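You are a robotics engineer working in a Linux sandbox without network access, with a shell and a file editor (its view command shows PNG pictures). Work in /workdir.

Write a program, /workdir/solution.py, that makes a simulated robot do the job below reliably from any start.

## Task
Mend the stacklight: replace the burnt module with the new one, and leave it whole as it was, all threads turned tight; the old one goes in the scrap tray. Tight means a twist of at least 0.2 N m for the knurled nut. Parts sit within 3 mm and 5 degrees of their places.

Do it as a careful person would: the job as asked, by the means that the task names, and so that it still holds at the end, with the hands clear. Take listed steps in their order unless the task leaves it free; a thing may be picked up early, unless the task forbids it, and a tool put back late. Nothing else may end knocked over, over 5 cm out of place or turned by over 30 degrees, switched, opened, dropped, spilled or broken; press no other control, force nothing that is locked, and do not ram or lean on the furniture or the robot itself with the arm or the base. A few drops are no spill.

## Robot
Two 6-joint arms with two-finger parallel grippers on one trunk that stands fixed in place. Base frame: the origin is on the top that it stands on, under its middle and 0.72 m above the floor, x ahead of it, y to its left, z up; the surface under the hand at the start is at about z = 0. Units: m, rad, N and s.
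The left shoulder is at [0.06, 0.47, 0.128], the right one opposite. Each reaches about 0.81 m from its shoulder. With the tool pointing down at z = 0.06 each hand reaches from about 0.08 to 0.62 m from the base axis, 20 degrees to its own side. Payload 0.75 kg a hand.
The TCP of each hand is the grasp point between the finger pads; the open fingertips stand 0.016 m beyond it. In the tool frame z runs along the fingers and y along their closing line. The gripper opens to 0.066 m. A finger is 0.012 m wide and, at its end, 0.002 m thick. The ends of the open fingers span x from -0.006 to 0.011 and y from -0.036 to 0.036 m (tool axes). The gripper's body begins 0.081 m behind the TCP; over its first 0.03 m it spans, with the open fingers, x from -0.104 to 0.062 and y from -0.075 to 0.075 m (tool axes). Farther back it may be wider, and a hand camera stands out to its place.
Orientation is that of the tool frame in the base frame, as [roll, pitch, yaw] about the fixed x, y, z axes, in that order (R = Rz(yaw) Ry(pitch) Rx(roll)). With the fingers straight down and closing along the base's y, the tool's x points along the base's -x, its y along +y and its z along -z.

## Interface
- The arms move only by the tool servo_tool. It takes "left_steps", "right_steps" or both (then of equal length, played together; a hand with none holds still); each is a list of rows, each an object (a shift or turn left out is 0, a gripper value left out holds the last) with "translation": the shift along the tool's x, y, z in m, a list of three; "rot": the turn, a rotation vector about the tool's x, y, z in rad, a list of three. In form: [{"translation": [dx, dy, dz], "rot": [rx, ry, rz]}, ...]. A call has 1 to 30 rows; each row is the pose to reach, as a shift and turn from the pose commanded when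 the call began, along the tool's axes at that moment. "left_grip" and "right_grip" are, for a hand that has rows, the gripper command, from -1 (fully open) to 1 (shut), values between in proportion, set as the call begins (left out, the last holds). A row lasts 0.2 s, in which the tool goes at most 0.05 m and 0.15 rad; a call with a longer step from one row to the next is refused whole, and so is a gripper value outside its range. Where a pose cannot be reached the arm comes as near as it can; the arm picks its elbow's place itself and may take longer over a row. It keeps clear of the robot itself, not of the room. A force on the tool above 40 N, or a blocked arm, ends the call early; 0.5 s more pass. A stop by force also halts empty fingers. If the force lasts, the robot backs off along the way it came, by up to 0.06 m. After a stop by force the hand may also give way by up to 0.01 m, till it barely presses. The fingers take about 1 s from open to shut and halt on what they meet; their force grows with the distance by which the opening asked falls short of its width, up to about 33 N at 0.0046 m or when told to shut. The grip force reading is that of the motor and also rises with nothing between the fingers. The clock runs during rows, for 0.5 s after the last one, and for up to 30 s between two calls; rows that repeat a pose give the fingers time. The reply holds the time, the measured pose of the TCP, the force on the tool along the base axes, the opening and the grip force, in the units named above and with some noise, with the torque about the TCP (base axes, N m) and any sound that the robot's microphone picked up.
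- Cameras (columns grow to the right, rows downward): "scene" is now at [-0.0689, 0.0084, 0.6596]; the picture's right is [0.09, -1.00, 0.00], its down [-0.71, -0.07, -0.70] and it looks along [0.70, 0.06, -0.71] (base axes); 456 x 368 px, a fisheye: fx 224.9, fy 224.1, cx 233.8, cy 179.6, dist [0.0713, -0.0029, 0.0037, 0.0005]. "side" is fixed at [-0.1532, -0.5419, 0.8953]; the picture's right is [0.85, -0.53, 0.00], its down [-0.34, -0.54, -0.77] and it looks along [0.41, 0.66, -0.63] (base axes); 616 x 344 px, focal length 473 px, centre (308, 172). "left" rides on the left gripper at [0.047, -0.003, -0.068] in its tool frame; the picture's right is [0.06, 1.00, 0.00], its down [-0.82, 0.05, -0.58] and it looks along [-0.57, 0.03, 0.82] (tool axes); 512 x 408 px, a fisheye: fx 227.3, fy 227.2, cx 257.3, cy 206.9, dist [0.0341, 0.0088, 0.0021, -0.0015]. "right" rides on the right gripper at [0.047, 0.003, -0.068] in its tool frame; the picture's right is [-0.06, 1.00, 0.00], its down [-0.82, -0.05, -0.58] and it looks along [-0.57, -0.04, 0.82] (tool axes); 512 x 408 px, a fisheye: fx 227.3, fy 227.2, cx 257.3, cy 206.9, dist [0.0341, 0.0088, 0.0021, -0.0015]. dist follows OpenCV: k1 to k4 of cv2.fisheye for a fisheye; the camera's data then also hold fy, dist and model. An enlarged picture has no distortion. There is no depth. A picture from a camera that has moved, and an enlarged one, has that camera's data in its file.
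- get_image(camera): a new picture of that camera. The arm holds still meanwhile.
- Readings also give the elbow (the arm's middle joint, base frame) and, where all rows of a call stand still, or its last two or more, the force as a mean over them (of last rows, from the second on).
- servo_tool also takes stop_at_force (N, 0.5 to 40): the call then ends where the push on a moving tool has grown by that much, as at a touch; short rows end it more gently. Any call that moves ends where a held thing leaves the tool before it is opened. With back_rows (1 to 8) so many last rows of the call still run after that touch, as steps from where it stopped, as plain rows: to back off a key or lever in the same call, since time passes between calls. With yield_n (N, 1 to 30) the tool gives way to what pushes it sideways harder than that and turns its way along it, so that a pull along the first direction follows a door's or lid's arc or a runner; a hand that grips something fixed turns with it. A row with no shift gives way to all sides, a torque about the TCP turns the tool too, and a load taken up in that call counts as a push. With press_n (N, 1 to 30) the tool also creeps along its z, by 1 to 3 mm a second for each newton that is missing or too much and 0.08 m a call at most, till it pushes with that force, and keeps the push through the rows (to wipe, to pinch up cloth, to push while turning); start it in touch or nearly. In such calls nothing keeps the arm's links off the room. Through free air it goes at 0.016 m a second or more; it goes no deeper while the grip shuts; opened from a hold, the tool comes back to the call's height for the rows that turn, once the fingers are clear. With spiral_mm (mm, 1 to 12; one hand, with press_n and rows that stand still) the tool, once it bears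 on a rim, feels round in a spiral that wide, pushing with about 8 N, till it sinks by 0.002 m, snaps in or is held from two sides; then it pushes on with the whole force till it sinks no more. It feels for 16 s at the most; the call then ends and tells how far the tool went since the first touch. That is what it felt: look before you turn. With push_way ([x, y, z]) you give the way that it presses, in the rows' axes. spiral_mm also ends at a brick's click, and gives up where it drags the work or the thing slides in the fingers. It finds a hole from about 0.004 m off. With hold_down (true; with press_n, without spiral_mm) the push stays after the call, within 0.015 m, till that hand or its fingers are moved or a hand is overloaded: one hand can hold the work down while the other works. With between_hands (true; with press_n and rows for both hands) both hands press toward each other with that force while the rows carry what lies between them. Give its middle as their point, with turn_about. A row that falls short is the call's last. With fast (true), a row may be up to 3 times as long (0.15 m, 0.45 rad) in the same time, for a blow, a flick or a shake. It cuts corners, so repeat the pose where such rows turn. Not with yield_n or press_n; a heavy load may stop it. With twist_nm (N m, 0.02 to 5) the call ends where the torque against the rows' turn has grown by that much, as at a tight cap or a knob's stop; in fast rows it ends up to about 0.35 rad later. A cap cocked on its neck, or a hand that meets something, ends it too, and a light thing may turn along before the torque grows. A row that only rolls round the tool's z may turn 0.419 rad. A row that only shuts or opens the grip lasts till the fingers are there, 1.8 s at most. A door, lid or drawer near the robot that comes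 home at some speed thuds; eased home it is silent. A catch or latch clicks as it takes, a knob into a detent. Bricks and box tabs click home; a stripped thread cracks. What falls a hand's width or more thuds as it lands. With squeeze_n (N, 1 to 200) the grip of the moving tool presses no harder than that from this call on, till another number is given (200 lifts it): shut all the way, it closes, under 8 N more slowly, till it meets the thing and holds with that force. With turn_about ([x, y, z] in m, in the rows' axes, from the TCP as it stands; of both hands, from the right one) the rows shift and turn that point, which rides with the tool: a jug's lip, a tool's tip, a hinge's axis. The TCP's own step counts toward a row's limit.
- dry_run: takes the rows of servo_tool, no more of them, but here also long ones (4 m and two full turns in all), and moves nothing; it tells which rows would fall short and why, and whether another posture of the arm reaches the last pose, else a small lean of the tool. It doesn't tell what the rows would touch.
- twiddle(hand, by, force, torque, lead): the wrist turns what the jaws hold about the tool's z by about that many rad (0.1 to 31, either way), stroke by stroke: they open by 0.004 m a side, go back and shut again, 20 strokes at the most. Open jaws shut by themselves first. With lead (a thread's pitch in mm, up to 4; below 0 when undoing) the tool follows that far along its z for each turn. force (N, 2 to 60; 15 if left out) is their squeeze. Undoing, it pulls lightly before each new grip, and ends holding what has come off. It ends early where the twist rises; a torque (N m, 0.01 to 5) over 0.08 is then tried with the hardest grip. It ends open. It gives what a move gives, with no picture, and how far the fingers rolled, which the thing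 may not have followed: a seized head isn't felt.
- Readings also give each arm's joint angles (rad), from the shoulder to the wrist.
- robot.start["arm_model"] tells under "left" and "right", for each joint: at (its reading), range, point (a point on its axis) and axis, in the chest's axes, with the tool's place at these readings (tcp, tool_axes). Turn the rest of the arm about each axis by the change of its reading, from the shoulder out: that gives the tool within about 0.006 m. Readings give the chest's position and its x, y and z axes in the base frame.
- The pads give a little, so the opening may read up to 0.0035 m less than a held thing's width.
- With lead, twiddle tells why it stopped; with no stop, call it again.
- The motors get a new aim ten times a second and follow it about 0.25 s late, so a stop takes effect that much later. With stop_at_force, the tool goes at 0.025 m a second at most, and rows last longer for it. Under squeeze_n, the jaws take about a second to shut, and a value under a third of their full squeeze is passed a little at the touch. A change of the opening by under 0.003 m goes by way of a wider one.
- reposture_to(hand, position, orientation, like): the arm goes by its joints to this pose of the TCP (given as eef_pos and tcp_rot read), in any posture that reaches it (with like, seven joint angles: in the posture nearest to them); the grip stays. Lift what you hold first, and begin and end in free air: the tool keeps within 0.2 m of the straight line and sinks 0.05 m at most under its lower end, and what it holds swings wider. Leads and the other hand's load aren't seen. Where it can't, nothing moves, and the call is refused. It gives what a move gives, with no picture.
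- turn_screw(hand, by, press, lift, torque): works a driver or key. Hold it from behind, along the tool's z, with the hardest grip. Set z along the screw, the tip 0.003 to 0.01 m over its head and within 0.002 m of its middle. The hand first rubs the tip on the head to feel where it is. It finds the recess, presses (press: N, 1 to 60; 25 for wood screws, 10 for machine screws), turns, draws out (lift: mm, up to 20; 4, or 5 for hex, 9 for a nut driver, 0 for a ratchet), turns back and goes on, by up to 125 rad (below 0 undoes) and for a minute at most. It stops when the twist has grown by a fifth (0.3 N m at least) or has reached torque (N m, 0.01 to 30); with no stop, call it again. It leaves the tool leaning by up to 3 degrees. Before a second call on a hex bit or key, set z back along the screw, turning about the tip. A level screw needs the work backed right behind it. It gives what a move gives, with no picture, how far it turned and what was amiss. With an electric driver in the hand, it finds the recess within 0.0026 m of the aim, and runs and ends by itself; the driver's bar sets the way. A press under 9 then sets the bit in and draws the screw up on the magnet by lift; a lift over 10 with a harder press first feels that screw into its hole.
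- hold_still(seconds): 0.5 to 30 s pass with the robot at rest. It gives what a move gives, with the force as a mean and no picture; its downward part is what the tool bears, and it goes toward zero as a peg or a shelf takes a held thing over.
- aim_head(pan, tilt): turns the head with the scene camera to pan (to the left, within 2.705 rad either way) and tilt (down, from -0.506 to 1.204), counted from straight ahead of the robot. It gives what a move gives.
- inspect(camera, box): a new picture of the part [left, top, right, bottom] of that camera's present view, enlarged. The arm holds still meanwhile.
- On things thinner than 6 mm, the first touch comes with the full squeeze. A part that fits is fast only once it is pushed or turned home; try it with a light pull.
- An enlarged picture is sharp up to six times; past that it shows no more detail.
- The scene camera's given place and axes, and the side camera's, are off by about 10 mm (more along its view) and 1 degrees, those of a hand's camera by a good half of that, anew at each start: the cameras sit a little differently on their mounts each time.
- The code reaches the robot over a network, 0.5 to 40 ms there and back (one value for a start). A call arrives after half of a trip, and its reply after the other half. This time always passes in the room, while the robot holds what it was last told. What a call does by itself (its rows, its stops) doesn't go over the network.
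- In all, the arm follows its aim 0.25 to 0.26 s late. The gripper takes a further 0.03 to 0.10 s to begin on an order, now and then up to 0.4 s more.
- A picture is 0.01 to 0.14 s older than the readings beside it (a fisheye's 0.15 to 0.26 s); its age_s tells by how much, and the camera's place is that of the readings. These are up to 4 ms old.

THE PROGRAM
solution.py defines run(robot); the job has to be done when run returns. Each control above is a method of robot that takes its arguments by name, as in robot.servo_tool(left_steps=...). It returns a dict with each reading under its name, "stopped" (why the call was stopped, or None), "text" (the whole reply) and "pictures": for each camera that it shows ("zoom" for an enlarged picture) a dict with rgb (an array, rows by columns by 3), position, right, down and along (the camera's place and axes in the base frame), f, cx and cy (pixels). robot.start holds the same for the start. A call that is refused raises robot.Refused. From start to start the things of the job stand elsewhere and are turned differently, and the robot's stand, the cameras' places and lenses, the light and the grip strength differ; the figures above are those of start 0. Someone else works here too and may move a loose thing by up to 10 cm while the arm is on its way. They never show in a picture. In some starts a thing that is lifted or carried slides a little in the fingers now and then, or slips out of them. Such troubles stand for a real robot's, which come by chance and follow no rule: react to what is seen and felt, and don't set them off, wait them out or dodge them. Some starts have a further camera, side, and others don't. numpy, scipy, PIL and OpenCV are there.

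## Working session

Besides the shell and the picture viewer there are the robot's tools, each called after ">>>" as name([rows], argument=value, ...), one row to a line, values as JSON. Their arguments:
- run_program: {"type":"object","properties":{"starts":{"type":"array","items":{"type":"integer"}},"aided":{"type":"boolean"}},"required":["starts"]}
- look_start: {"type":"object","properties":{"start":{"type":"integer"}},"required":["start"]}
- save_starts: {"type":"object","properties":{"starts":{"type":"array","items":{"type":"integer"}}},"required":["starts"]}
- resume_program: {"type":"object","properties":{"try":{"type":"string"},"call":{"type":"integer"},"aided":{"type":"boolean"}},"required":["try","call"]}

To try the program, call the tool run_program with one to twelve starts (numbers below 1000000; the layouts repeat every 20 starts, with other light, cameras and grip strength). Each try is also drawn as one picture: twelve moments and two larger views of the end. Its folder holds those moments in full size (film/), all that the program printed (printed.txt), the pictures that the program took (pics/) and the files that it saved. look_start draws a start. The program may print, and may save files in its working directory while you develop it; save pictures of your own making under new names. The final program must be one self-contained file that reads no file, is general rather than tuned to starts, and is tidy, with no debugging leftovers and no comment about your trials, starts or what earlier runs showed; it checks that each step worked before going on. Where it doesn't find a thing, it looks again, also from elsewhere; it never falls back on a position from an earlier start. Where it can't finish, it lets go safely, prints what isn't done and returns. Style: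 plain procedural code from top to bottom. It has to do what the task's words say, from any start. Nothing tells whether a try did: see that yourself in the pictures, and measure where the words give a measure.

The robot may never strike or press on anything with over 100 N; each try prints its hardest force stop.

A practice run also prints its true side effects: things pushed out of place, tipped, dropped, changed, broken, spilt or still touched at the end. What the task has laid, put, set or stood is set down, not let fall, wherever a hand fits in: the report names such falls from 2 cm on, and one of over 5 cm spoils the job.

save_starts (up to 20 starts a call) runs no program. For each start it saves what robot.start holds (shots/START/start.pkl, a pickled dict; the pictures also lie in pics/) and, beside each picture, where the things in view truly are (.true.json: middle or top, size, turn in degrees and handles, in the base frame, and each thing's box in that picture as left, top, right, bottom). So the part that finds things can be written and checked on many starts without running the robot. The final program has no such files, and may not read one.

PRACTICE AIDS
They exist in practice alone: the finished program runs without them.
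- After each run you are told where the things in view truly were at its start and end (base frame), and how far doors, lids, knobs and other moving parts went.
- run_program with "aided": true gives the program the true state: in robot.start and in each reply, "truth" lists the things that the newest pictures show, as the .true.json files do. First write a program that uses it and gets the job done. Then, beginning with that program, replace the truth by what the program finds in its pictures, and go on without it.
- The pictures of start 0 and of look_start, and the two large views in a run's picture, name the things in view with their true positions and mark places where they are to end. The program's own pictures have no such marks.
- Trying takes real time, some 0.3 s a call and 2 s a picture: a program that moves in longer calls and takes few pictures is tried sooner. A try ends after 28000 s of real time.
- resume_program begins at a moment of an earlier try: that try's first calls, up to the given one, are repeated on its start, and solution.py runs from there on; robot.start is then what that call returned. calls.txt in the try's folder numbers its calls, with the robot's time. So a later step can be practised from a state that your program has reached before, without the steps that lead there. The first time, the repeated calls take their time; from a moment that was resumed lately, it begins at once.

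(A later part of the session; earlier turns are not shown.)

View /workdir/dev/scenes0.png

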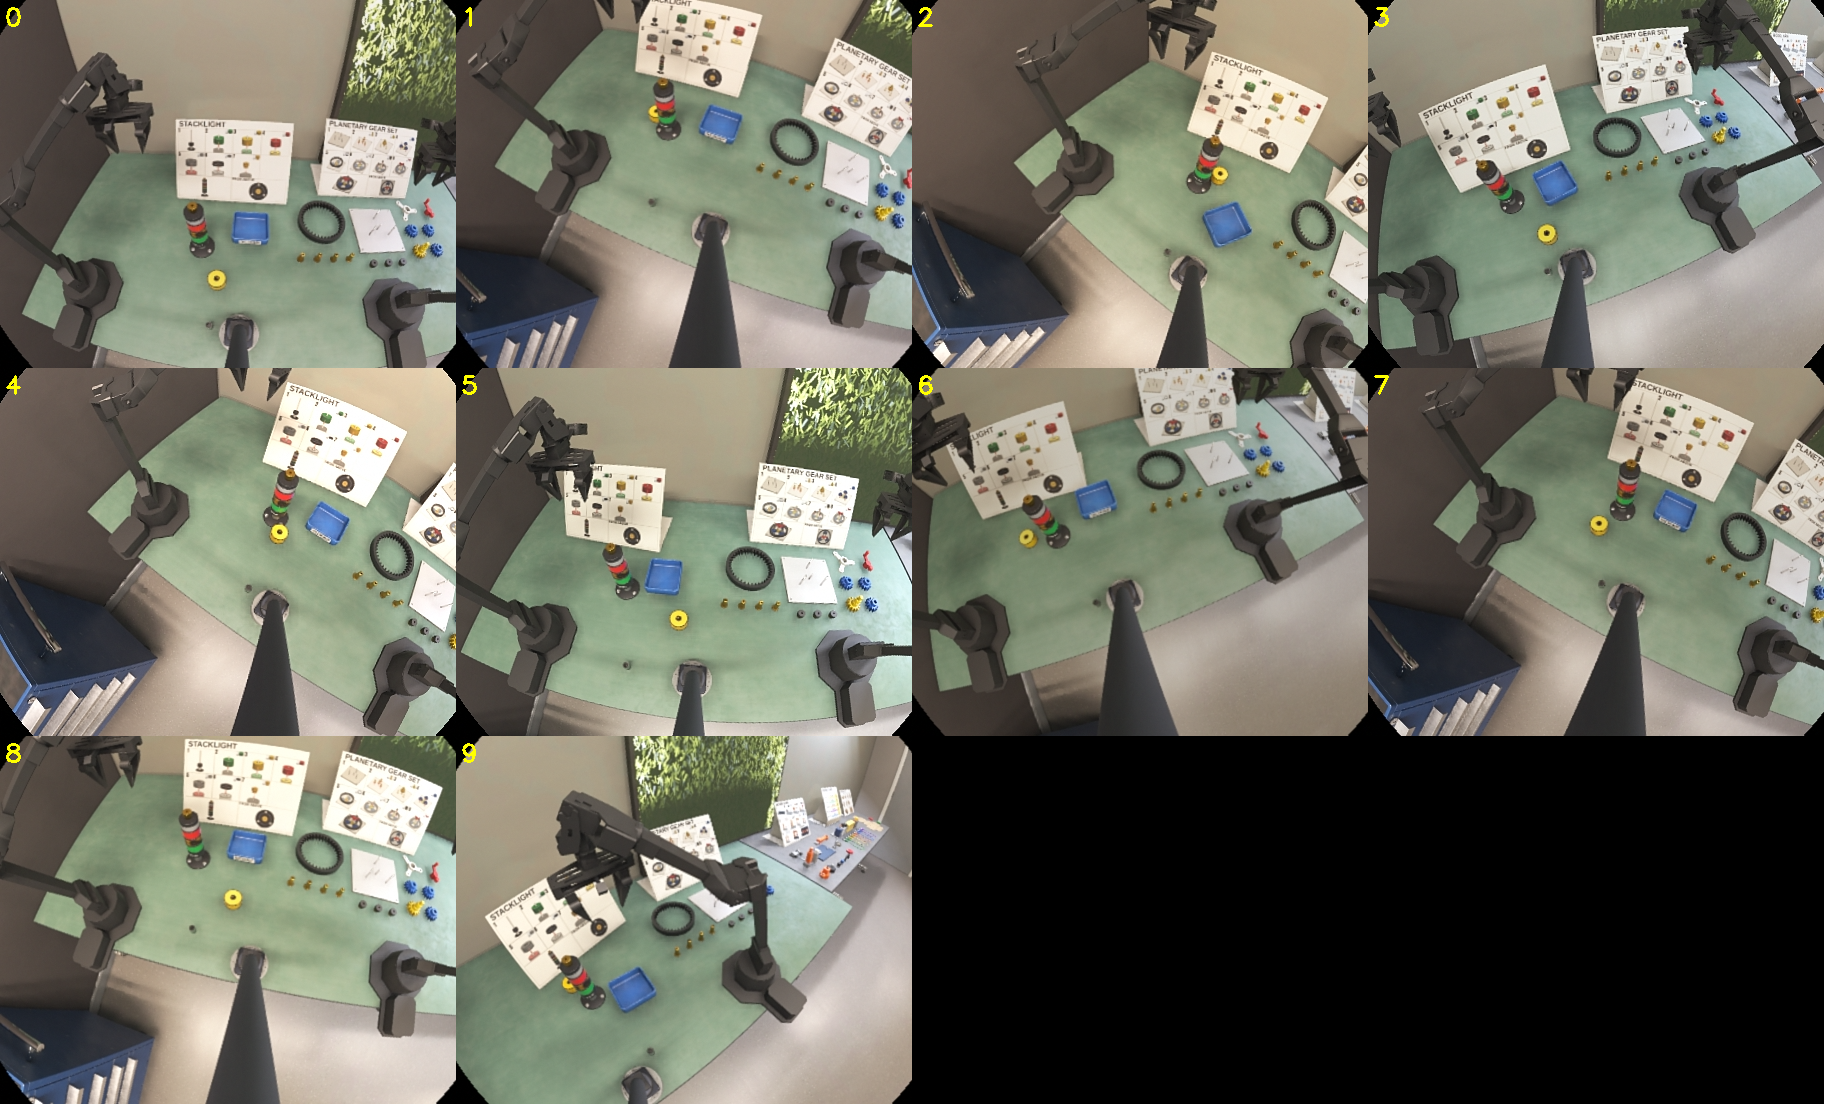

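View /workdir/dev/scenes1.png

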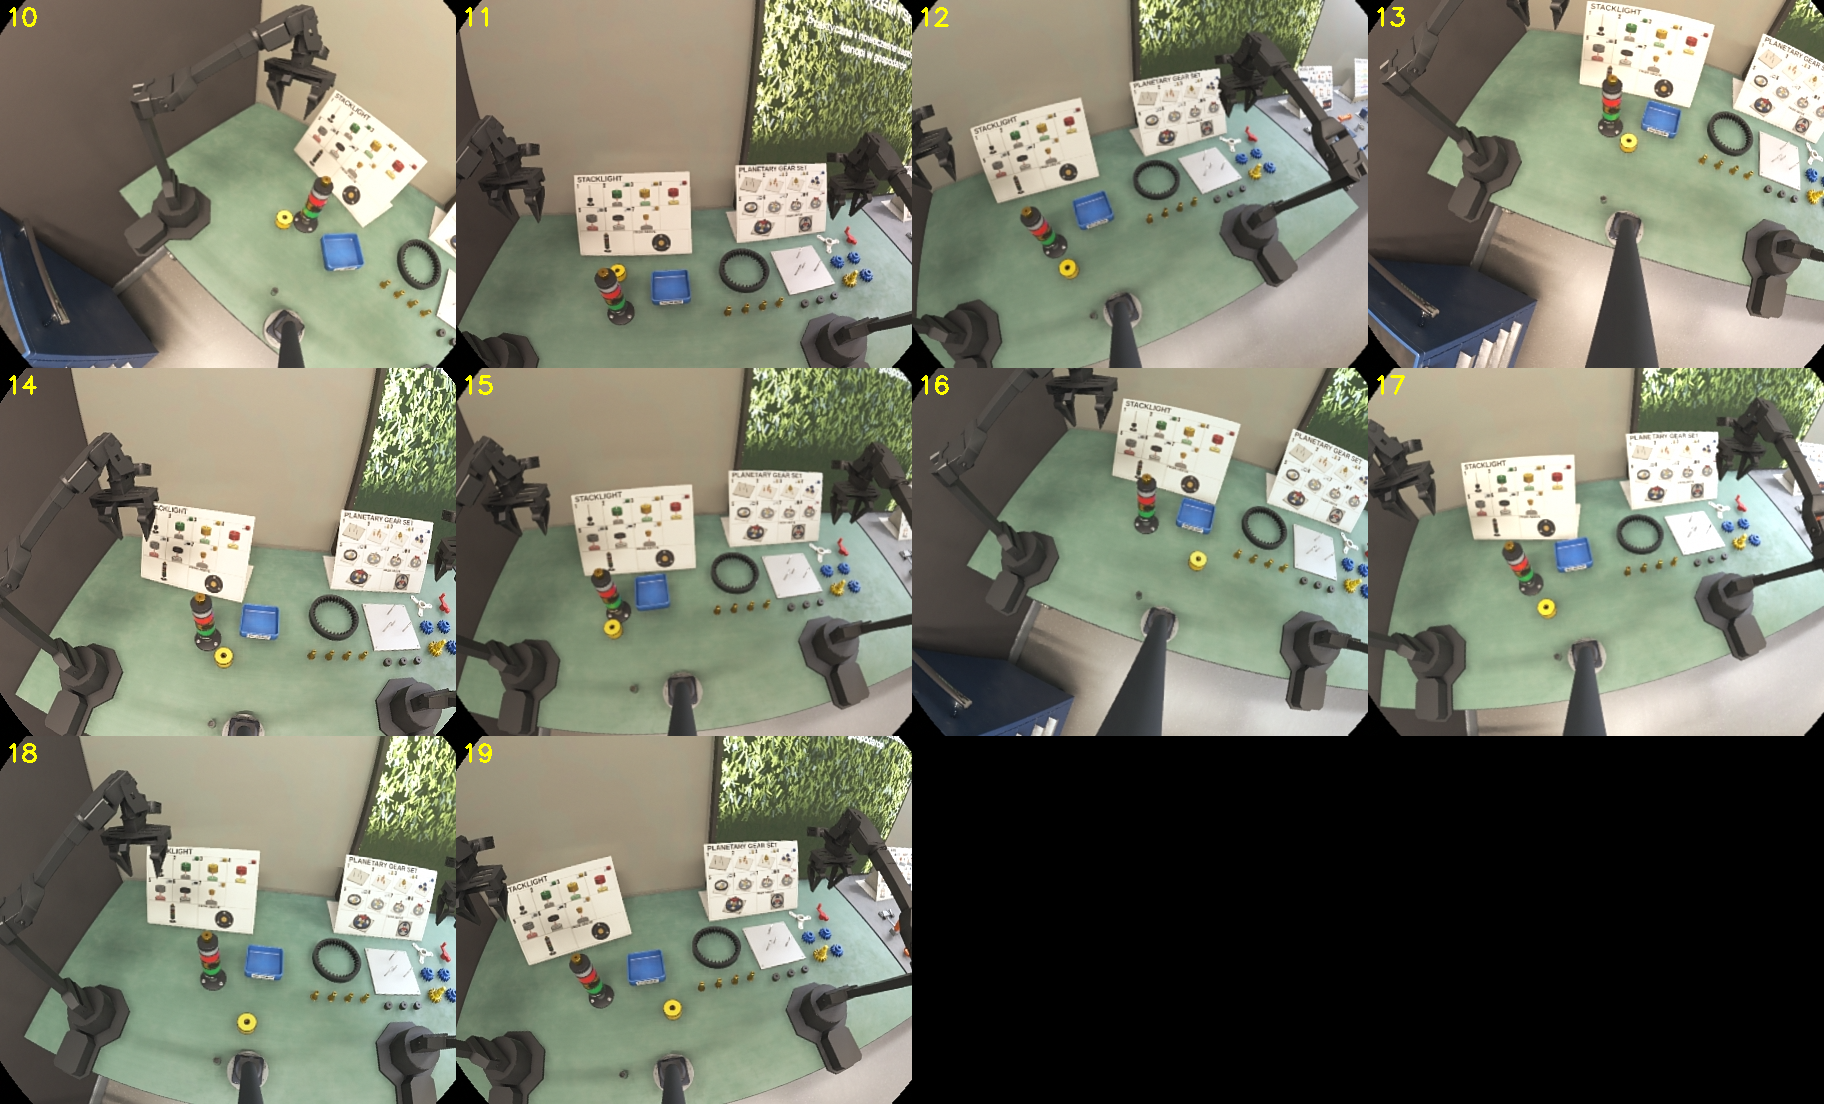

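```bash
cd /workdir; cat > solution.py <<'E'
import numpy as np
def run(robot):
    print(robot.start.keys())
    r=robot.inspect(camera="scene", box=[170,115,300,210]); print(r['text']); print({k:(v if k!='rgb' else v.shape) for k,v in r['pictures']['zoom'].items()})
    r=robot.inspect(camera="scene", box=[165,190,245,270])
    r=robot.inspect(camera="scene", box=[197,260,237,300])
    r=robot.inspect(camera="side", box=[250,165,360,265])
    r=robot.inspect(camera="side", box=[250,255,300,305])
    r=robot.inspect(camera="left", box=[90,15,210,115])
    r=robot.inspect(camera="scene", box=[220,200,280,260])
    r=robot.inspect(camera="scene", box=[175,120,235,170])
    r=robot.inspect(camera="scene", box=[235,120,295,170])
    r=robot.inspect(camera="scene", box=[175,155,235,205])
    r=robot.inspect(camera="scene", box=[235,155,295,205])
    print(r.keys())
    print(robot.start.get('truth'))
E
```

```text
(no output)
```

>>> run_program(starts=[0], aided=true)

```text
start 0: the program ran to its end; ended at 0 s after 11 calls; force stops 0; side effects: none; picture: runs/002_start0/film.png
truly, at the start (base frame, m): green module middle [0.266, 0.14, 0.086], turned -90.0 degrees; new module middle [0.15, 0.075, 0.016], turned 59.0 degrees; red module middle [0.266, 0.14, 0.15], turned -90.0 degrees; buzzer module middle [0.266, 0.14, 0.177], turned -90.0 degrees; stacklight cover middle [0.266, 0.14, 0.193], turned -90.0 degrees; knurled nut middle [0.266, 0.14, 0.21], turned -90.0 degrees; burnt module middle [0.266, 0.14, 0.118], turned -90.0 degrees; scrap tray top [0.341, -0.015, 0.004], turned -90.0 degrees; thumb nut middle [0.216, -0.43, 0.011], turned -90.0 degrees; flanged bush middle [0.241, -0.348, 0.018], turned -90.0 degrees; flanged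 bush middle [0.241, -0.292, 0.018], turned -90.0 degrees; ring gear middle [0.386, -0.27, 0.012], turned -90.0 degrees; gear set leaflet middle [0.615, -0.49, 0.133], turned -90.0 degrees; flanged bush middle [0.241, -0.236, 0.018], turned -90.0 degrees; flanged bush middle [0.241, -0.18, 0.018], turned -90.0 degrees; stacklight leaflet middle [0.559, 0.063, 0.133], turned -90.0 degrees
truly, at the end (base frame, m): green module middle [0.266, 0.14, 0.086], turned -90.0 degrees; new module middle [0.15, 0.075, 0.016], turned 59.0 degrees; red module middle [0.266, 0.14, 0.15], turned -90.0 degrees; buzzer module middle [0.266, 0.14, 0.177], turned -90.0 degrees; stacklight cover middle [0.266, 0.14, 0.193], turned -90.0 degrees; knurled nut middle [0.266, 0.14, 0.21], turned -90.0 degrees; burnt module middle [0.266, 0.14, 0.118], turned -90.0 degrees; scrap tray top [0.341, -0.015, 0.004], turned -90.0 degrees; thumb nut middle [0.216, -0.43, 0.011], turned -90.0 degrees; flanged bush middle [0.241, -0.348, 0.018], turned -90.0 degrees; flanged bush middle [0.241, -0.292, 0.018], turned -90.0 degrees; ring gear middle [0.386, -0.27, 0.012], turned -90.0 degrees; gear set leaflet middle [0.615, -0.49, 0.133], turned -90.0 degrees; flanged bush middle [0.241, -0.236, 0.018], turned -90.0 degrees; flanged bush middle [0.241, -0.18, 0.018], turned -90.0 degrees; stacklight leaflet middle [0.559, 0.063, 0.133], turned -90.0 degrees
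ay([-0.7097, -0.0655, -0.7015]), 'along': array([ 0.6985,  0.0644, -0.7127]), 'f': 753.8, 'cx': 223.5, 'cy': 288.8, 'age_s': 0.232, 'rgb': (456, 456, 3)}
dict_keys(['stopped', 'text', '7.43 times; it has an f, cx and cy of its own', 'truth', 'pictures'])
[{'name': 'green module', 'centre': [0.266, 0.14, 0.086], 'size': [0.054, 0.054, 0.032], 'yaw': -90.0, 'tilt': 0, 'foot_top_z': [0.07, 0.102]}, {'name': 'new module', 'centre': [0.15, 0.075, 0.016], 'size': [0.054, 0.054, 0.032], 'yaw': 59.0, 'tilt': 0, 'foot_top_z': [0.0, 0.032]}, {'name': 'red module', 'centre': [0.266, 0.14, 0.15], 'size': [0.054, 0.054, 0.032], 'yaw': -90.0, 'tilt': 0, 'foot_top_z': [0.134, 0.166]}, {'name': 'buzzer module', 'centre': [0.266, 0.14, 0.177], 'size': [0.054, 0.054, 0.022], 'yaw': -90.0, 'tilt': 0, 'foot_top_z': [0.166, 0.188]}, {'name': 'stacklight cover', 'centre': [0.266, 0.14, 0.193], 'size': [0.054, 0.054, 0.011], 'yaw': -90.0, 'tilt': 0, 'foot_top_z': [0.188, 0.199]}, {'name': 'knurled nut', 'centre': [0.266, 0.14, 0.21], 'size': [0.026, 0.026, 0.022], 'yaw': -90.0, 'tilt': 0, 'foot_top_z': [0.199, 0.221]}, {'name': 'burnt module', 'centre': [0.266, 0.14, 0.118], 'size': [0.054, 0.054, 0.032], 'yaw': -90.0, 'tilt': 0, 'foot_top_z': [0.102, 0.134]}, {'name': 'scrap tray', 'top': [0.341, -0.015, 0.004], 'size': [0.112, 0.102], 'yaw': -90.0}, {'name': 'thumb nut', 'centre': [0.216, -0.43, 0.011], 'size': [0.026, 0.026, 0.022], 'yaw': -90.0, 'tilt': 0, 'foot_top_z': [0.0, 0.022]}, {'name': 'flanged bush', 'centre': [0.241, -0.348, 0.018], 'size': [0.023, 0.023, 0.036], 'yaw': -90.0, 'tilt': 0, 'foot_top_z': [0.0, 0.036]}, {'name': 'flanged bush', 'centre': [0.241, -0.292, 0.018], 'size': [0.023, 0.023, 0.036], 'yaw': -90.0, 'tilt': 0, 'foot_top_z': [0.0, 0.036]}, {'name': 'ring gear',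 'centre': [0.386, -0.27, 0.012], 'size': [0.174, 0.171, 0.024], 'yaw': -90.0, 'tilt': 0, 'foot_top_z': [0.0, 0.024]}, {'name': 'gear set leaflet', 'centre': [0.615, -0.49, 0.133], 'size': [0.42, 0.193, 0.265], 'yaw': -90.0, 'tilt': 0, 'foot_top_z': [0.0, 0.265]}, {'name': 'flanged bush', 'centre': [0.241, -0.236, 0.018], 'size': [0.023, 0.023, 0.036], 'yaw': -90.0, 'tilt': 0, 'foot_top_z': [0.0, 0.036]}, {'name': 'flanged bush', 'centre': [0.241, -0.18, 0.018], 'size': [0.023, 0.023, 0.036], 'yaw': -90.0, 'tilt': 0, 'foot_top_z': [0.0, 0.036]}, {'name': 'stacklight leaflet', 'centre': [0.559, 0.063, 0.133], 'size': [0.42, 0.193, 0.265], 'yaw': -90.0, 'tilt': 0, 'foot_top_z': [0.0, 0.265]}]
```

```bash
cd /workdir; ls -R runs; cat runs/002_start0/printed.txt | cut -c1-900 | head; cat runs/002_start0/calls.txt; cat > dev/mont.py <<'E'
import sys,cv2,numpy as np,os
def mont(files,out,w=456,h=None,cols=4):
    ims=[]
    h=h or w
    for f in files:
        im=cv2.imread(f) if isinstance(f,str) else f
        s=min(w/im.shape[1],h/im.shape[0])
        im=cv2.resize(im,None,fx=s,fy=s,interpolation=cv2.INTER_AREA if s<1 else cv2.INTER_CUBIC)
        c=np.zeros((h,w,3),np.uint8); c[:im.shape[0],:im.shape[1]]=im[:h,:w]
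        if isinstance(f,str): cv2.putText(c,os.path.basename(f)[:-4],(3,14),0,0.5,(0,255,255),1)
        ims.append(c)
    cols=min(cols,len(ims))
    while len(ims)%cols: ims.append(np.zeros((h,w,3),np.uint8))
    cv2.imwrite(out,np.vstack([np.hstack(ims[r:r+cols]) for r in range(0,len(ims),cols)]))
if __name__=='__main__':
    w,h,cols=map(int,sys.argv[2].split(','))
    mont(sys.argv[3:],sys.argv[1],w,h,cols)
E
python3 dev/mont.py dev/m.png 456,456,4 runs/002_start0/pics/*zoom*.png
```

```text
runs:
002_start0

runs/002_start0:
calls.txt
film
film.png
pics
printed.txt
solution.py

runs/002_start0/film:
00_0s.png
01_0s.png
02_0s.png
03_0s.png
04_0s.png
05_0s.png
06_0s.png
07_0s.png
08_0s.png
09_0s.png
10_0s.png
11_0s.png

runs/002_start0/pics:
000_left.json
000_left.png
000_right.json
000_right.png
000_scene.json
000_scene.png
000_side.json
000_side.png
001_zoom.json
001_zoom.png
002_zoom.json
002_zoom.png
003_zoom.json
003_zoom.png
004_zoom.json
004_zoom.png
005_zoom.json
005_zoom.png
006_zoom.json
006_zoom.png
007_zoom.json
007_zoom.png
008_zoom.json
008_zoom.png
009_zoom.json
009_zoom.png
010_zoom.json
010_zoom.png
011_zoom.json
011_zoom.png
dict_keys(['stopped', 'text', 't', 'left_eef_pos', 'left_tcp_rot', 'left_force', 'left_torque', 'left_grip_width', 'left_grasp_force', 'left_joint angles', 'left_elbow', 'right_eef_pos', 'right_tcp_rot', 'right_force', 'right_torque', 'right_grip_width', 'right_grasp_force', 'right_joint angles', 'right_elbow', 'chest position', 'chest axes', 'head pan, tilt', 'truth', 'pictures', 'arm_model'])
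3.35 times; it has an f, cx and cy of its own
{'position': array([-0.0689,  0.0084,  0.6596]), 'right': array([ 0.0919, -0.9958,  0.    ]), 'down': array([-0.7097, -0.0655, -0.7015]), 'along': array([ 0.6985,  0.0644, -0.7127]), 'f': 753.8, 'cx': 223.5, 'cy': 288.8, 'age_s': 0.232, 'rgb': (456, 456, 3)}
dict_keys(['stopped', 'text', '7.43 times; it has an f, cx and cy of its own', 'truth', 'pictures'])
[{'name': 'green module', 'centre': [0.266, 0.14, 0.086], 'size': [0.054, 0.054, 0.032], 'yaw': -90.0, 'tilt': 0, 'foot_top_z': [0.07, 0.102]}, {'name': 'new module', 'centre': [0.15, 0.075, 0.016], 'size': [0.054, 0.054, 0.032], 'yaw': 59.0, 'tilt': 0, 'foot_top_z': [0.0, 0.032]}, {'name': 'red module', 'centre': [0.266, 0.14, 0.15], 'size': [0.054, 0.054, 0.032], 'yaw': -90.0, 'tilt': 0, 'foot_top_z': [0.134, 0.166]}, {'name': 'buzzer module', 'centre': [0.266, 0.14, 0.177], 'size': [0.054, 0.054, 0.022], 'yaw': -90.0, 'tilt': 0, 'foot_top_z': [0.166, 0.188]}, {'name': 'stacklight cover', 'centre': [0.266, 0.14, 0.193], 'size': [0.054, 0.054, 0.011], 'yaw': -90.0, 'tilt': 0, 'foot_top_z': [0.188, 0.199]}, {'name': 'knurled nut', 'centre': [0.266, 0.14, 0.21], 'size': [0.026, 0.026, 0.022], 'yaw': -90.0, 'tilt': 0, 'foot_top_z': [0.199, 0.221]}, {'name': 'burnt module', 'centre': [0.266
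1 0.1 s inspect
2 0.1 s inspect
3 0.1 s inspect
4 0.1 s inspect
5 0.1 s inspect
6 0.1 s inspect
7 0.1 s inspect
8 0.2 s inspect
9 0.2 s inspect
10 0.2 s inspect
11 0.2 s inspect
```

View /workdir/dev/m.png

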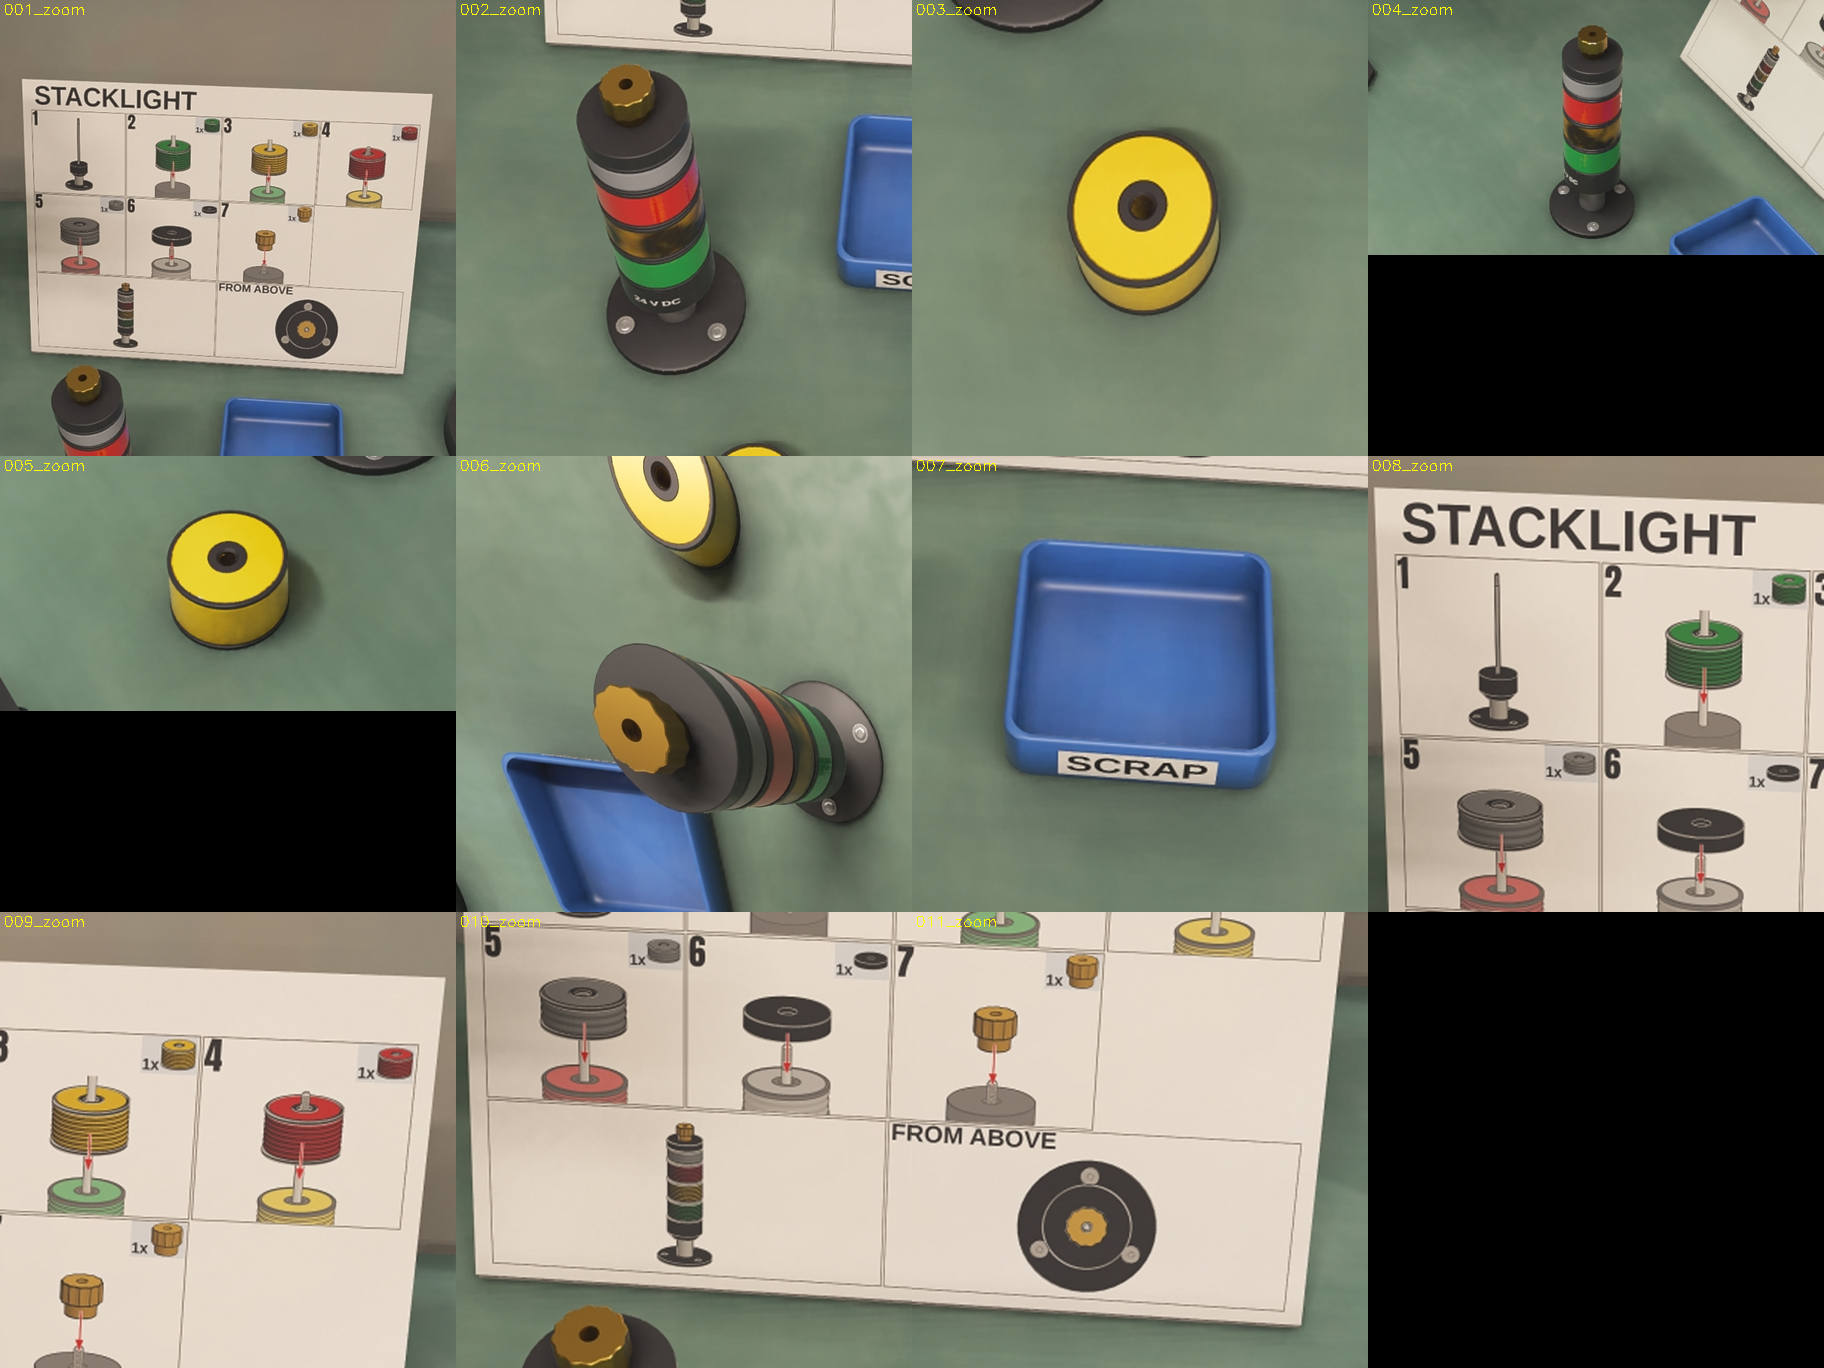

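```bash
cd /workdir; cat > dev/lib0.py <<'E'
import numpy as np, pickle, time
from scipy.spatial.transform import Rotation as Rot
np.set_printoptions(precision=4,suppress=True,linewidth=160)
S={}
def pose(h):
    r=S['r']; return np.array(r[h+'_eef_pos']), Rot.from_euler('xyz',r[h+'_tcp_rot']).as_matrix()
def call(robot,name,**k):
    r=getattr(robot,name)(**k); 
    if 'left_eef_pos' in r: S['r']=r
    return r
def downR(yaw,lean=0):
    return Rot.from_euler('z',yaw).as_matrix()@Rot.from_euler('y',-lean).as_matrix()@np.diag([-1.,1,-1])
def move(robot,h,p,R,step=0.03,hold=1,**k):
    p0,R0=pose(h)
    d=R0.T@(np.array(p)-p0); w=Rot.from_matrix(R0.T@R).as_rotvec()
    n=int(min(30-hold,max(1,np.ceil(max(np.linalg.norm(d)/step,np.linalg.norm(w)/0.12)))))
    rows=[{'translation':(d*i/n).tolist(),'rot':(w*i/n).tolist()} for i in list(range(1,n+1))+[n]*hold]
    return call(robot,'servo_tool',**{h+'_steps':rows},**k)
def err(h,p,R):
    p0,R0=pose(h); return (p0-p)*1000, np.degrees(Rot.from_matrix(R0@R.T).as_rotvec())
def rep(h,p,R,tag=''):
    e,w=err(h,p,R); r=S['r']
    print(tag,'t',r['t'],'e',e.round(1),'w',w.round(2),'F',r[h+'_force'],'q',r[h+'_joint angles'],r['stopped'])
def project(pic,P):
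    d=np.atleast_2d(P)-pic['position']; x,y,z=d@pic['right'],d@pic['down'],d@pic['along']
    if pic.get('model')=='fisheye':
        r=np.hypot(x,y); th=np.arctan2(r,z); k=pic['dist']
        td=th*(1+k[0]*th**2+k[1]*th**4+k[2]*th**6+k[3]*th**8); s=td/np.maximum(r,1e-12)
        return np.c_[pic['cx']+pic['f']*x*s,pic['cy']+pic['fy']*y*s]
    return np.c_[pic['cx']+pic['f']*x/z,pic['cy']+pic['f']*y/z]
E
cat dev/lib0.py > solution.py; cat >> solution.py <<'E'
def run(robot):
    S['r']=robot.start
    h='left'
    st=np.array([0.266,0.14,0.]); yaw=np.arctan2(st[1]-0.47,st[0]-0.06)
    R=downR(yaw); p=st+[0,0,0.30]
    for i in range(6):
        t=time.time(); r=move(robot,h,p,R); rep(h,p,R,'a'); 
    print(r['text']); print(r.keys(), r['pictures'].keys(), time.time()-t)
    r=call(robot,'get_image',camera='left'); print(r['text'])
    r=call(robot,'get_image',camera='scene')
    for d in ([0.001,0,0],[0.001,0.001,0],[0,0.001,0],[0,0,0],[0,0,-0.04]):
        q=p+d
        for i in range(5):
            move(robot,h,q,R); rep(h,q,R,str(d))
    r=call(robot,'get_image',camera='left')
    for box in ([150,50,360,260],[200,100,320,220],[0,0,512,408],[220,60,300,140]):
        r=robot.inspect(camera='left',box=box); print(r['text'],{k:(v if k!='rgb' else v.shape) for k,v in r['pictures']['zoom'].items()})
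    r=robot.dry_run(left_steps=[{'translation':[-0.3,0,0]}]); print(r['text'])
    r=call(robot,'servo_tool',left_steps=[{}]*3,left_grip=1); print(r['text'])
    r=call(robot,'get_image',camera='left')
    r=robot.inspect(camera='left',box=[200,100,320,220])
E
```

```text
(no output)
```

>>> run_program(starts=[0])

```text
start 0: the program ran to its end; ended at 32 s after 42 calls; force stops 0; side effects: none; picture: runs/003_start0/film.png
truly, at the start (base frame, m): green module middle [0.266, 0.14, 0.086], turned -90.0 degrees; new module middle [0.15, 0.075, 0.016], turned 59.0 degrees; red module middle [0.266, 0.14, 0.15], turned -90.0 degrees; buzzer module middle [0.266, 0.14, 0.177], turned -90.0 degrees; stacklight cover middle [0.266, 0.14, 0.193], turned -90.0 degrees; knurled nut middle [0.266, 0.14, 0.21], turned -90.0 degrees; burnt module middle [0.266, 0.14, 0.118], turned -90.0 degrees; scrap tray top [0.341, -0.015, 0.004], turned -90.0 degrees; thumb nut middle [0.216, -0.43, 0.011], turned -90.0 degrees; flanged bush middle [0.241, -0.348, 0.018], turned -90.0 degrees; flanged bush middle [0.241, -0.292, 0.018], turned -90.0 degrees; ring gear middle [0.386, -0.27, 0.012], turned -90.0 degrees; gear set leaflet middle [0.615, -0.49, 0.133], turned -90.0 degrees; flanged bush middle [0.241, -0.236, 0.018], turned -90.0 degrees; flanged bush middle [0.241, -0.18, 0.018], turned -90.0 degrees; stacklight leaflet middle [0.559, 0.063, 0.133], turned -90.0 degrees
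truly, at the end (base frame, m): green module middle [0.266, 0.14, 0.086], turned -90.0 degrees; new module middle [0.15, 0.075, 0.016], turned 59.0 degrees; red module middle [0.266, 0.14, 0.15], turned -90.0 degrees; buzzer module middle [0.266, 0.14, 0.177], turned -90.0 degrees; stacklight cover middle [0.266, 0.14, 0.193], turned -90.0 degrees; knurled nut middle [0.266, 0.14, 0.21], turned -90.0 degrees; burnt module middle [0.266, 0.14, 0.118], turned -90.0 degrees; scrap tray top [0.341, -0.015, 0.004], turned -90.0 degrees; scrap tray middle [0.341, -0.015, 0.018], turned -90.0 degrees; thumb nut middle [0.216, -0.43, 0.011], turned -90.0 degrees; flanged bush middle [0.241, -0.348, 0.018], turned -90.0 degrees; stacklight leaflet middle [0.559, 0.063, 0.133], turned -90.0 degrees; socket middle [0.016, 0.08, 0.014], turned -96.0 degrees; flanged bush middle [0.241, -0.292, 0.018], turned -90.0 degrees; ring gear middle [0.386, -0.27, 0.012], turned -90.0 degrees; gear set leaflet middle [0.615, -0.49, 0.133], turned -90.0 degrees
09, 0.0] None
[0, 0, -0.04] t 29.3 e [1.  0.6 0.4] w [-0.26 -0.12  0.01] F [6.7, -11.4, 5.3] q [1.011, 0.105, 0.0, 1.332, 0.0, 1.7, -0.003] None
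[0, 0, -0.04] t 30.3 e [ 0.9  0.6 -0.3] w [-0.26 -0.12  0.01] F [7.1, -10.8, 5.7] q [1.011, 0.105, 0.0, 1.335, 0.0, 1.698, -0.003] None
1.93 times; it has an f, cx and cy of its own {'position': array([0.2387, 0.1794, 0.3278]), 'right': array([ 0.8154,  0.579 , -0.0008]), 'down': array([ 0.4724, -0.6645,  0.579 ]), 'along': array([ 0.3347, -0.4725, -0.8153]), 'f': 438.7, 'cx': 262.4, 'cy': 392.0, 'age_s': 0.215, 'rgb': (512, 512, 3)}
3.89 times; it has an f, cx and cy of its own {'position': array([0.2387, 0.1794, 0.3278]), 'right': array([ 0.8154,  0.579 , -0.0008]), 'down': array([ 0.4724, -0.6645,  0.579 ]), 'along': array([ 0.3347, -0.4725, -0.8153]), 'f': 885.3, 'cx': 243.9, 'cy': 458.4, 'age_s': 0.212, 'rgb': (512, 512, 3)}
0.53 times; it has an f, cx and cy of its own {'position': array([0.2387, 0.1794, 0.3278]), 'right': array([ 0.8154,  0.579 , -0.0008]), 'down': array([ 0.4724, -0.6645,  0.579 ]), 'along': array([ 0.3347, -0.4725, -0.8153]), 'f': 119.4, 'cx': 255.8, 'cy': 255.8, 'age_s': 0.222, 'rgb': (512, 512, 3)}
5.04 times; it has an f, cx and cy of its own {'position': array([0.2387, 0.1794, 0.3278]), 'right': array([ 0.8154,  0.579 , -0.0008]), 'down': array([ 0.4724, -0.6645,  0.579 ]), 'along': array([ 0.3347, -0.4725, -0.8153]), 'f': 1146.0, 'cx': 239.7, 'cy': 858.1, 'age_s': 0.242, 'rgb': (512, 512, 3)}
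left hand would fall short: row 1 (row 1: the arm is stretched; short by 0.181 m and 0.0 rad; no clear posture reaches the last pose from here)
t: 32.3
left_eef_pos: [0.2668, 0.1408, 0.2598]
left_tcp_rot: [-3.141, 0.005, 2.129]
left_force: [5.5, -7.4, 1.2]
left_mean force: [5.26, -8.31, 2.6]
left_torque: [-0.11, -0.13, -0.02]
left_grip_width: 0.0001
left_grasp_force: 25.8
left_joint angles: [1.011, 0.105, 0.0, 1.335, 0.0, 1.698, -0.003]
left_elbow: [0.1083, 0.3937, 0.4232]
right_eef_pos: [0.3007, -0.4704, 0.3249]
right_tcp_rot: [-3.14, -0.014, 3.138]
right_force: [-0.5, -0.3, 0.1]
right_mean force: [-0.65, 0.13, -0.3]
right_torque: [0.01, -0.02, 0.03]
right_grip_width: 0.0661
right_grasp_force: 0.2
right_joint angles: [0.0, -0.332, 0.0, 1.585, -0.002, 1.902, 0.0]
right_elbow: [0.0175, -0.4713, 0.4327]
left joints allow a turn about the tool's z of: [2.967, -2.967]
chest position: [0.0, -0.0002, 0.128]
chest axes: [[1.0, 0.0, 0.0], [0.0, 1.0, 0.0], [0.0, 0.0, 1.0]]
head pan, tilt: [0.093, 0.794]
```

```bash
cd /workdir; head -70 runs/003_start0/printed.txt | cut -c1-200 | grep -v '^right\|^chest'; ls runs/003_start0/pics/*.png; python3 dev/mont.py dev/m.png 512,512,4 $(ls runs/003_start0/pics/*.png | grep -v /000)
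```

```text
a t 2.6 e [-1.   2.9 -0.2] w [0.66 0.03 0.12] F [-5.3, 9.5, -6.3] q [1.014, 0.138, 0.0, 1.155, -0.007, 1.861, 0.002] None
a t 3.5 e [-0.4 -0.2  0.3] w [-0.16 -0.06 -0.28] F [-5.5, 8.2, -6.0] q [1.014, 0.138, 0.0, 1.154, 0.0, 1.85, -0.003] None
a t 4.4 e [-0.3 -0.5 -0.1] w [-0.12 -0.03  0.12] F [-4.6, 7.9, -5.5] q [1.014, 0.138, 0.0, 1.152, 0.0, 1.848, 0.003] None
a t 5.3 e [-0.2 -0.6  0. ] w [-0.12 -0.03  0.12] F [-5.0, 7.6, -6.0] q [1.014, 0.14, 0.0, 1.152, 0.0, 1.848, 0.003] None
a t 6.2 e [-0.1 -0.7  0.1] w [-0.21 -0.09  0.12] F [-4.1, 6.7, -4.0] q [1.014, 0.14, 0.0, 1.152, 0.0, 1.848, 0.002] None
a t 7.2 e [ 0.4 -0.9 -0.3] w [-0.05 -0.14 -0.45] F [-5.7, 9.3, -7.6] q [1.014, 0.141, 0.0, 1.15, -0.002, 1.85, -0.007] None
t: 7.2
left_eef_pos: [0.2664, 0.1391, 0.2997]
left_tcp_rot: [3.14, 0.002, 2.121]
left_force: [-5.7, 9.3, -7.6]
left_torque: [-0.29, -0.13, -0.01]
left_grip_width: 0.0663
left_grasp_force: 0.1
left_joint angles: [1.014, 0.141, 0.0, 1.15, -0.002, 1.85, -0.007]
left_elbow: [0.1114, 0.3858, 0.4175]
left joints allow a turn about the tool's z of: [2.967, -2.967]
head pan, tilt: [0.093, 0.794]
dict_keys(['stopped', 'text', 't', 'left_eef_pos', 'left_tcp_rot', 'left_force', 'left_torque', 'left_grip_width', 'left_grasp_force', 'left_joint angles', 'left_elbow', 'right_eef_pos', 'right_tcp_ro
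taken
[0.001, 0, 0] t 8.1 e [0.7 0.5 0.3] w [ 0.23  0.18 -0.16] F [-6.0, 8.8, -7.4] q [1.009, 0.145, 0.0, 1.141, 0.0, 1.859, -0.007] None
[0.001, 0, 0] t 9.0 e [0.9 0.1 0.3] w [0.13 0.11 0.24] F [0.7, -0.3, 2.5] q [1.009, 0.145, 0.0, 1.141, 0.0, 1.857, -0.002] None
[0.001, 0, 0] t 9.9 e [ 1.  -0.4 -1.5] w [0.08 0.08 0.24] F [4.0, -5.2, 6.3] q [1.009, 0.145, 0.0, 1.147, 0.0, 1.85, 0.0] None
[0.001, 0, 0] t 10.8 e [ 0.9 -0.4 -1.6] w [0.11 0.04 0.07] F [2.2, -3.7, 3.6] q [1.009, 0.145, 0.0, 1.148, 0.0, 1.85, -0.003] None
[0.001, 0, 0] t 11.8 e [-0.3 -0.7 -1.4] w [ 0.21  0.09 -0.05] F [1.2, -1.8, -1.1] q [1.012, 0.145, 0.0, 1.148, 0.0, 1.854, -0.003] None
[0.001, 0.001, 0] t 12.7 e [-0.2 -1.4 -2.1] w [ 0.25 -0.08 -0.05] F [7.7, -11.7, 8.4] q [1.014, 0.145, 0.0, 1.152, -0.003, 1.85, -0.002] None
[0.001, 0.001, 0] t 13.6 e [-0.3 -1.  -0.9] w [-0.01  0.24 -0.05] F [4.8, -9.1, 3.0] q [1.011, 0.141, 0.0, 1.152, 0.003, 1.85, -0.003] None
[0.001, 0.001, 0] t 14.5 e [ 0.1 -0.6 -0.7] w [ 0.08  0.08 -0.05] F [3.5, -5.5, -1.3] q [1.009, 0.141, 0.0, 1.152, 0.0, 1.85, -0.005] None
[0.001, 0.001, 0] t 15.4 e [-0.6  0.5  1.7] w [-0.13 -0.12 -0.11] F [7.8, -12.1, 7.0] q [1.009, 0.134, 0.0, 1.154, 0.0, 1.852, -0.005] None
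[0.001, 0.001, 0] t 16.3 e [-0.1  0.6  0.5] w [-0.23 -0.18 -0.11] F [7.0, -11.6, 7.3] q [1.009, 0.134, 0.0, 1.157, 0.0, 1.847, -0.005] None
[0, 0.001, 0] t 17.2 e [-0.1  1.1  0.7] w [ 0.01 -0.02  0.35] F [-1.1, 1.0, -3.4] q [1.009, 0.133, 0.0, 1.157, 0.0, 1.852, 0.002] None
[0, 0.001, 0] t 18.2 e [-0.4  0.9  0.8] w [-0.05  0.08 -0.05] F [1.9, -2.7, 1.8] q [1.009, 0.133, 0.0, 1.157, 0.002, 1.852, -0.005] None
[0, 0.001, 0] t 19.1 e [-0.4  0.9  0.9] w [-0.1   0.05 -0.05] F [-2.7, 4.3, -5.7] q [1.009, 0.133, 0.0, 1.157, 0.002, 1.852, -0.005] None
[0, 0.001, 0] t 20.0 e [0.1 0.7 1.7] w [-0.13 -0.33 -0.05] F [-5.2, 8.3, -6.7] q [1.012, 0.133, 0.0, 1.154, -0.003, 1.852, -0.003] None
[0, 0.001, 0] t 20.9 e [-0.9 -0.   2. ] w [-0.29 -0.07 -0.16] F [-2.4, 4.9, -2.4] q [1.012, 0.133, 0.0, 1.154, 0.002, 1.852, -0.003] None
[0, 0, 0] t 21.8 e [-0.3  0.8  1.2] w [-0.21 -0.09  0.24] F [-3.1, 4.0, -1.8] q [1.012, 0.136, 0.0, 1.154, 0.0, 1.852, 0.003] None
[0, 0, 0] t 22.7 e [ 0.2 -0.4 -1.8] w [ 0.15  0.2  -0.16] F [-3.9, 7.4, -6.3] q [1.012, 0.143, 0.0, 1.152, 0.002, 1.85, -0.003] None
[0, 0, 0] t 23.6 e [ 0.2 -0.5 -1.7] w [ 0.15  0.2  -0.16] F [-3.4, 4.8, -4.1] q [1.012, 0.143, 0.0, 1.152, 0.002, 1.852, -0.003] None
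[0, 0, 0] t 24.6 e [ 1.1 -0.6 -0.7] w [ 0.17 -0.27  0.35] F [-3.5, 6.3, -6.7] q [1.014, 0.143, 0.0, 1.148, -0.005, 1.852, 0.005] None
[0, 0, 0] t 25.5 e [-0.5 -0.4 -0.1] w [ 0.21  0.09 -0.11] F [-3.5, 5.7, -5.3] q [1.014, 0.143, 0.0, 1.148, 0.0, 1.855, 0.0] None
[0, 0, -0.04] t 26.6 e [ 0.2 -2.5 -3.1] w [ 0.39  0.35 -0.05] F [7.6, -11.5, 5.5] q [1.014, 0.122, 0.0, 1.321, 0.002, 1.709, -0.002] None
[0, 0, -0.04] t 27.5 e [-0.7 -0.8 -0.1] w [ 0.02  0.19 -0.16] F [6.4, -10.1, 5.0] q [1.014, 0.112, 0.0, 1.325, 0.002, 1.709, -0.002] None
[0, 0, -0.04] t 28.4 e [ 0.  -0.3  0.1] w [0.12 0.03 0.01] F [6.2, -10.0, 3.6] q [1.012, 0.112, 0.0, 1.325, 0.0, 1.709, 0.0] None
[0, 0, -0.04] t 29.3 e [1.  0.6 0.4] w [-0.26 -0.12  0.01] F [6.7, -11.4, 5.3] q [1.011, 0.105, 0.0, 1.332, 0.0, 1.7, -0.003] None
[0, 0, -0.04] t 30.3 e [ 0.9  0.6 -0.3] w [-0.26 -0.12  0.01] F [7.1, -10.8, 5.7] q [1.011, 0.105, 0.0, 1.335, 0.0, 1.698, -0.003] None
1.93 times; it has an f, cx and cy of its own {'position': array([0.2387, 0.1794, 0.3278]), 'right': array([ 0.8154,  0.579 , -0.0008]), 'down': array([ 0.4724, -0.6645,  0.579 ]), 'along': array([ 0.
3.89 times; it has an f, cx and cy of its own {'position': array([0.2387, 0.1794, 0.3278]), 'right': array([ 0.8154,  0.579 , -0.0008]), 'down': array([ 0.4724, -0.6645,  0.579 ]), 'along': array([ 0.
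0.53 times; it has an f, cx and cy of its own {'position': array([0.2387, 0.1794, 0.3278]), 'right': array([ 0.8154,  0.579 , -0.0008]), 'down': array([ 0.4724, -0.6645,  0.579 ]), 'along': array([ 0.
5.04 times; it has an f, cx and cy of its own {'position': array([0.2387, 0.1794, 0.3278]), 'right': array([ 0.8154,  0.579 , -0.0008]), 'down': array([ 0.4724, -0.6645,  0.579 ]), 'along': array([ 0.
left hand would fall short: row 1 (row 1: the arm is stretched; short by 0.181 m and 0.0 rad; no clear posture reaches the last pose from here)
t: 32.3
left_eef_pos: [0.2668, 0.1408, 0.2598]
left_tcp_rot: [-3.141, 0.005, 2.129]
left_force: [5.5, -7.4, 1.2]
left_mean force: [5.26, -8.31, 2.6]
left_torque: [-0.11, -0.13, -0.02]
left_grip_width: 0.0001
left_grasp_force: 25.8
left_joint angles: [1.011, 0.105, 0.0, 1.335, 0.0, 1.698, -0.003]
left_elbow: [0.1083, 0.3937, 0.4232]
runs/003_start0/pics/000_left.png
runs/003_start0/pics/000_right.png
runs/003_start0/pics/000_scene.png
runs/003_start0/pics/000_side.png
runs/003_start0/pics/008_left.png
runs/003_start0/pics/009_scene.png
runs/003_start0/pics/039_left.png
runs/003_start0/pics/040_zoom.png
runs/003_start0/pics/041_zoom.png
runs/003_start0/pics/042_zoom.png
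runs/003_start0/pics/043_zoom.png
runs/003_start0/pics/046_left.png
runs/003_start0/pics/047_zoom.png
```

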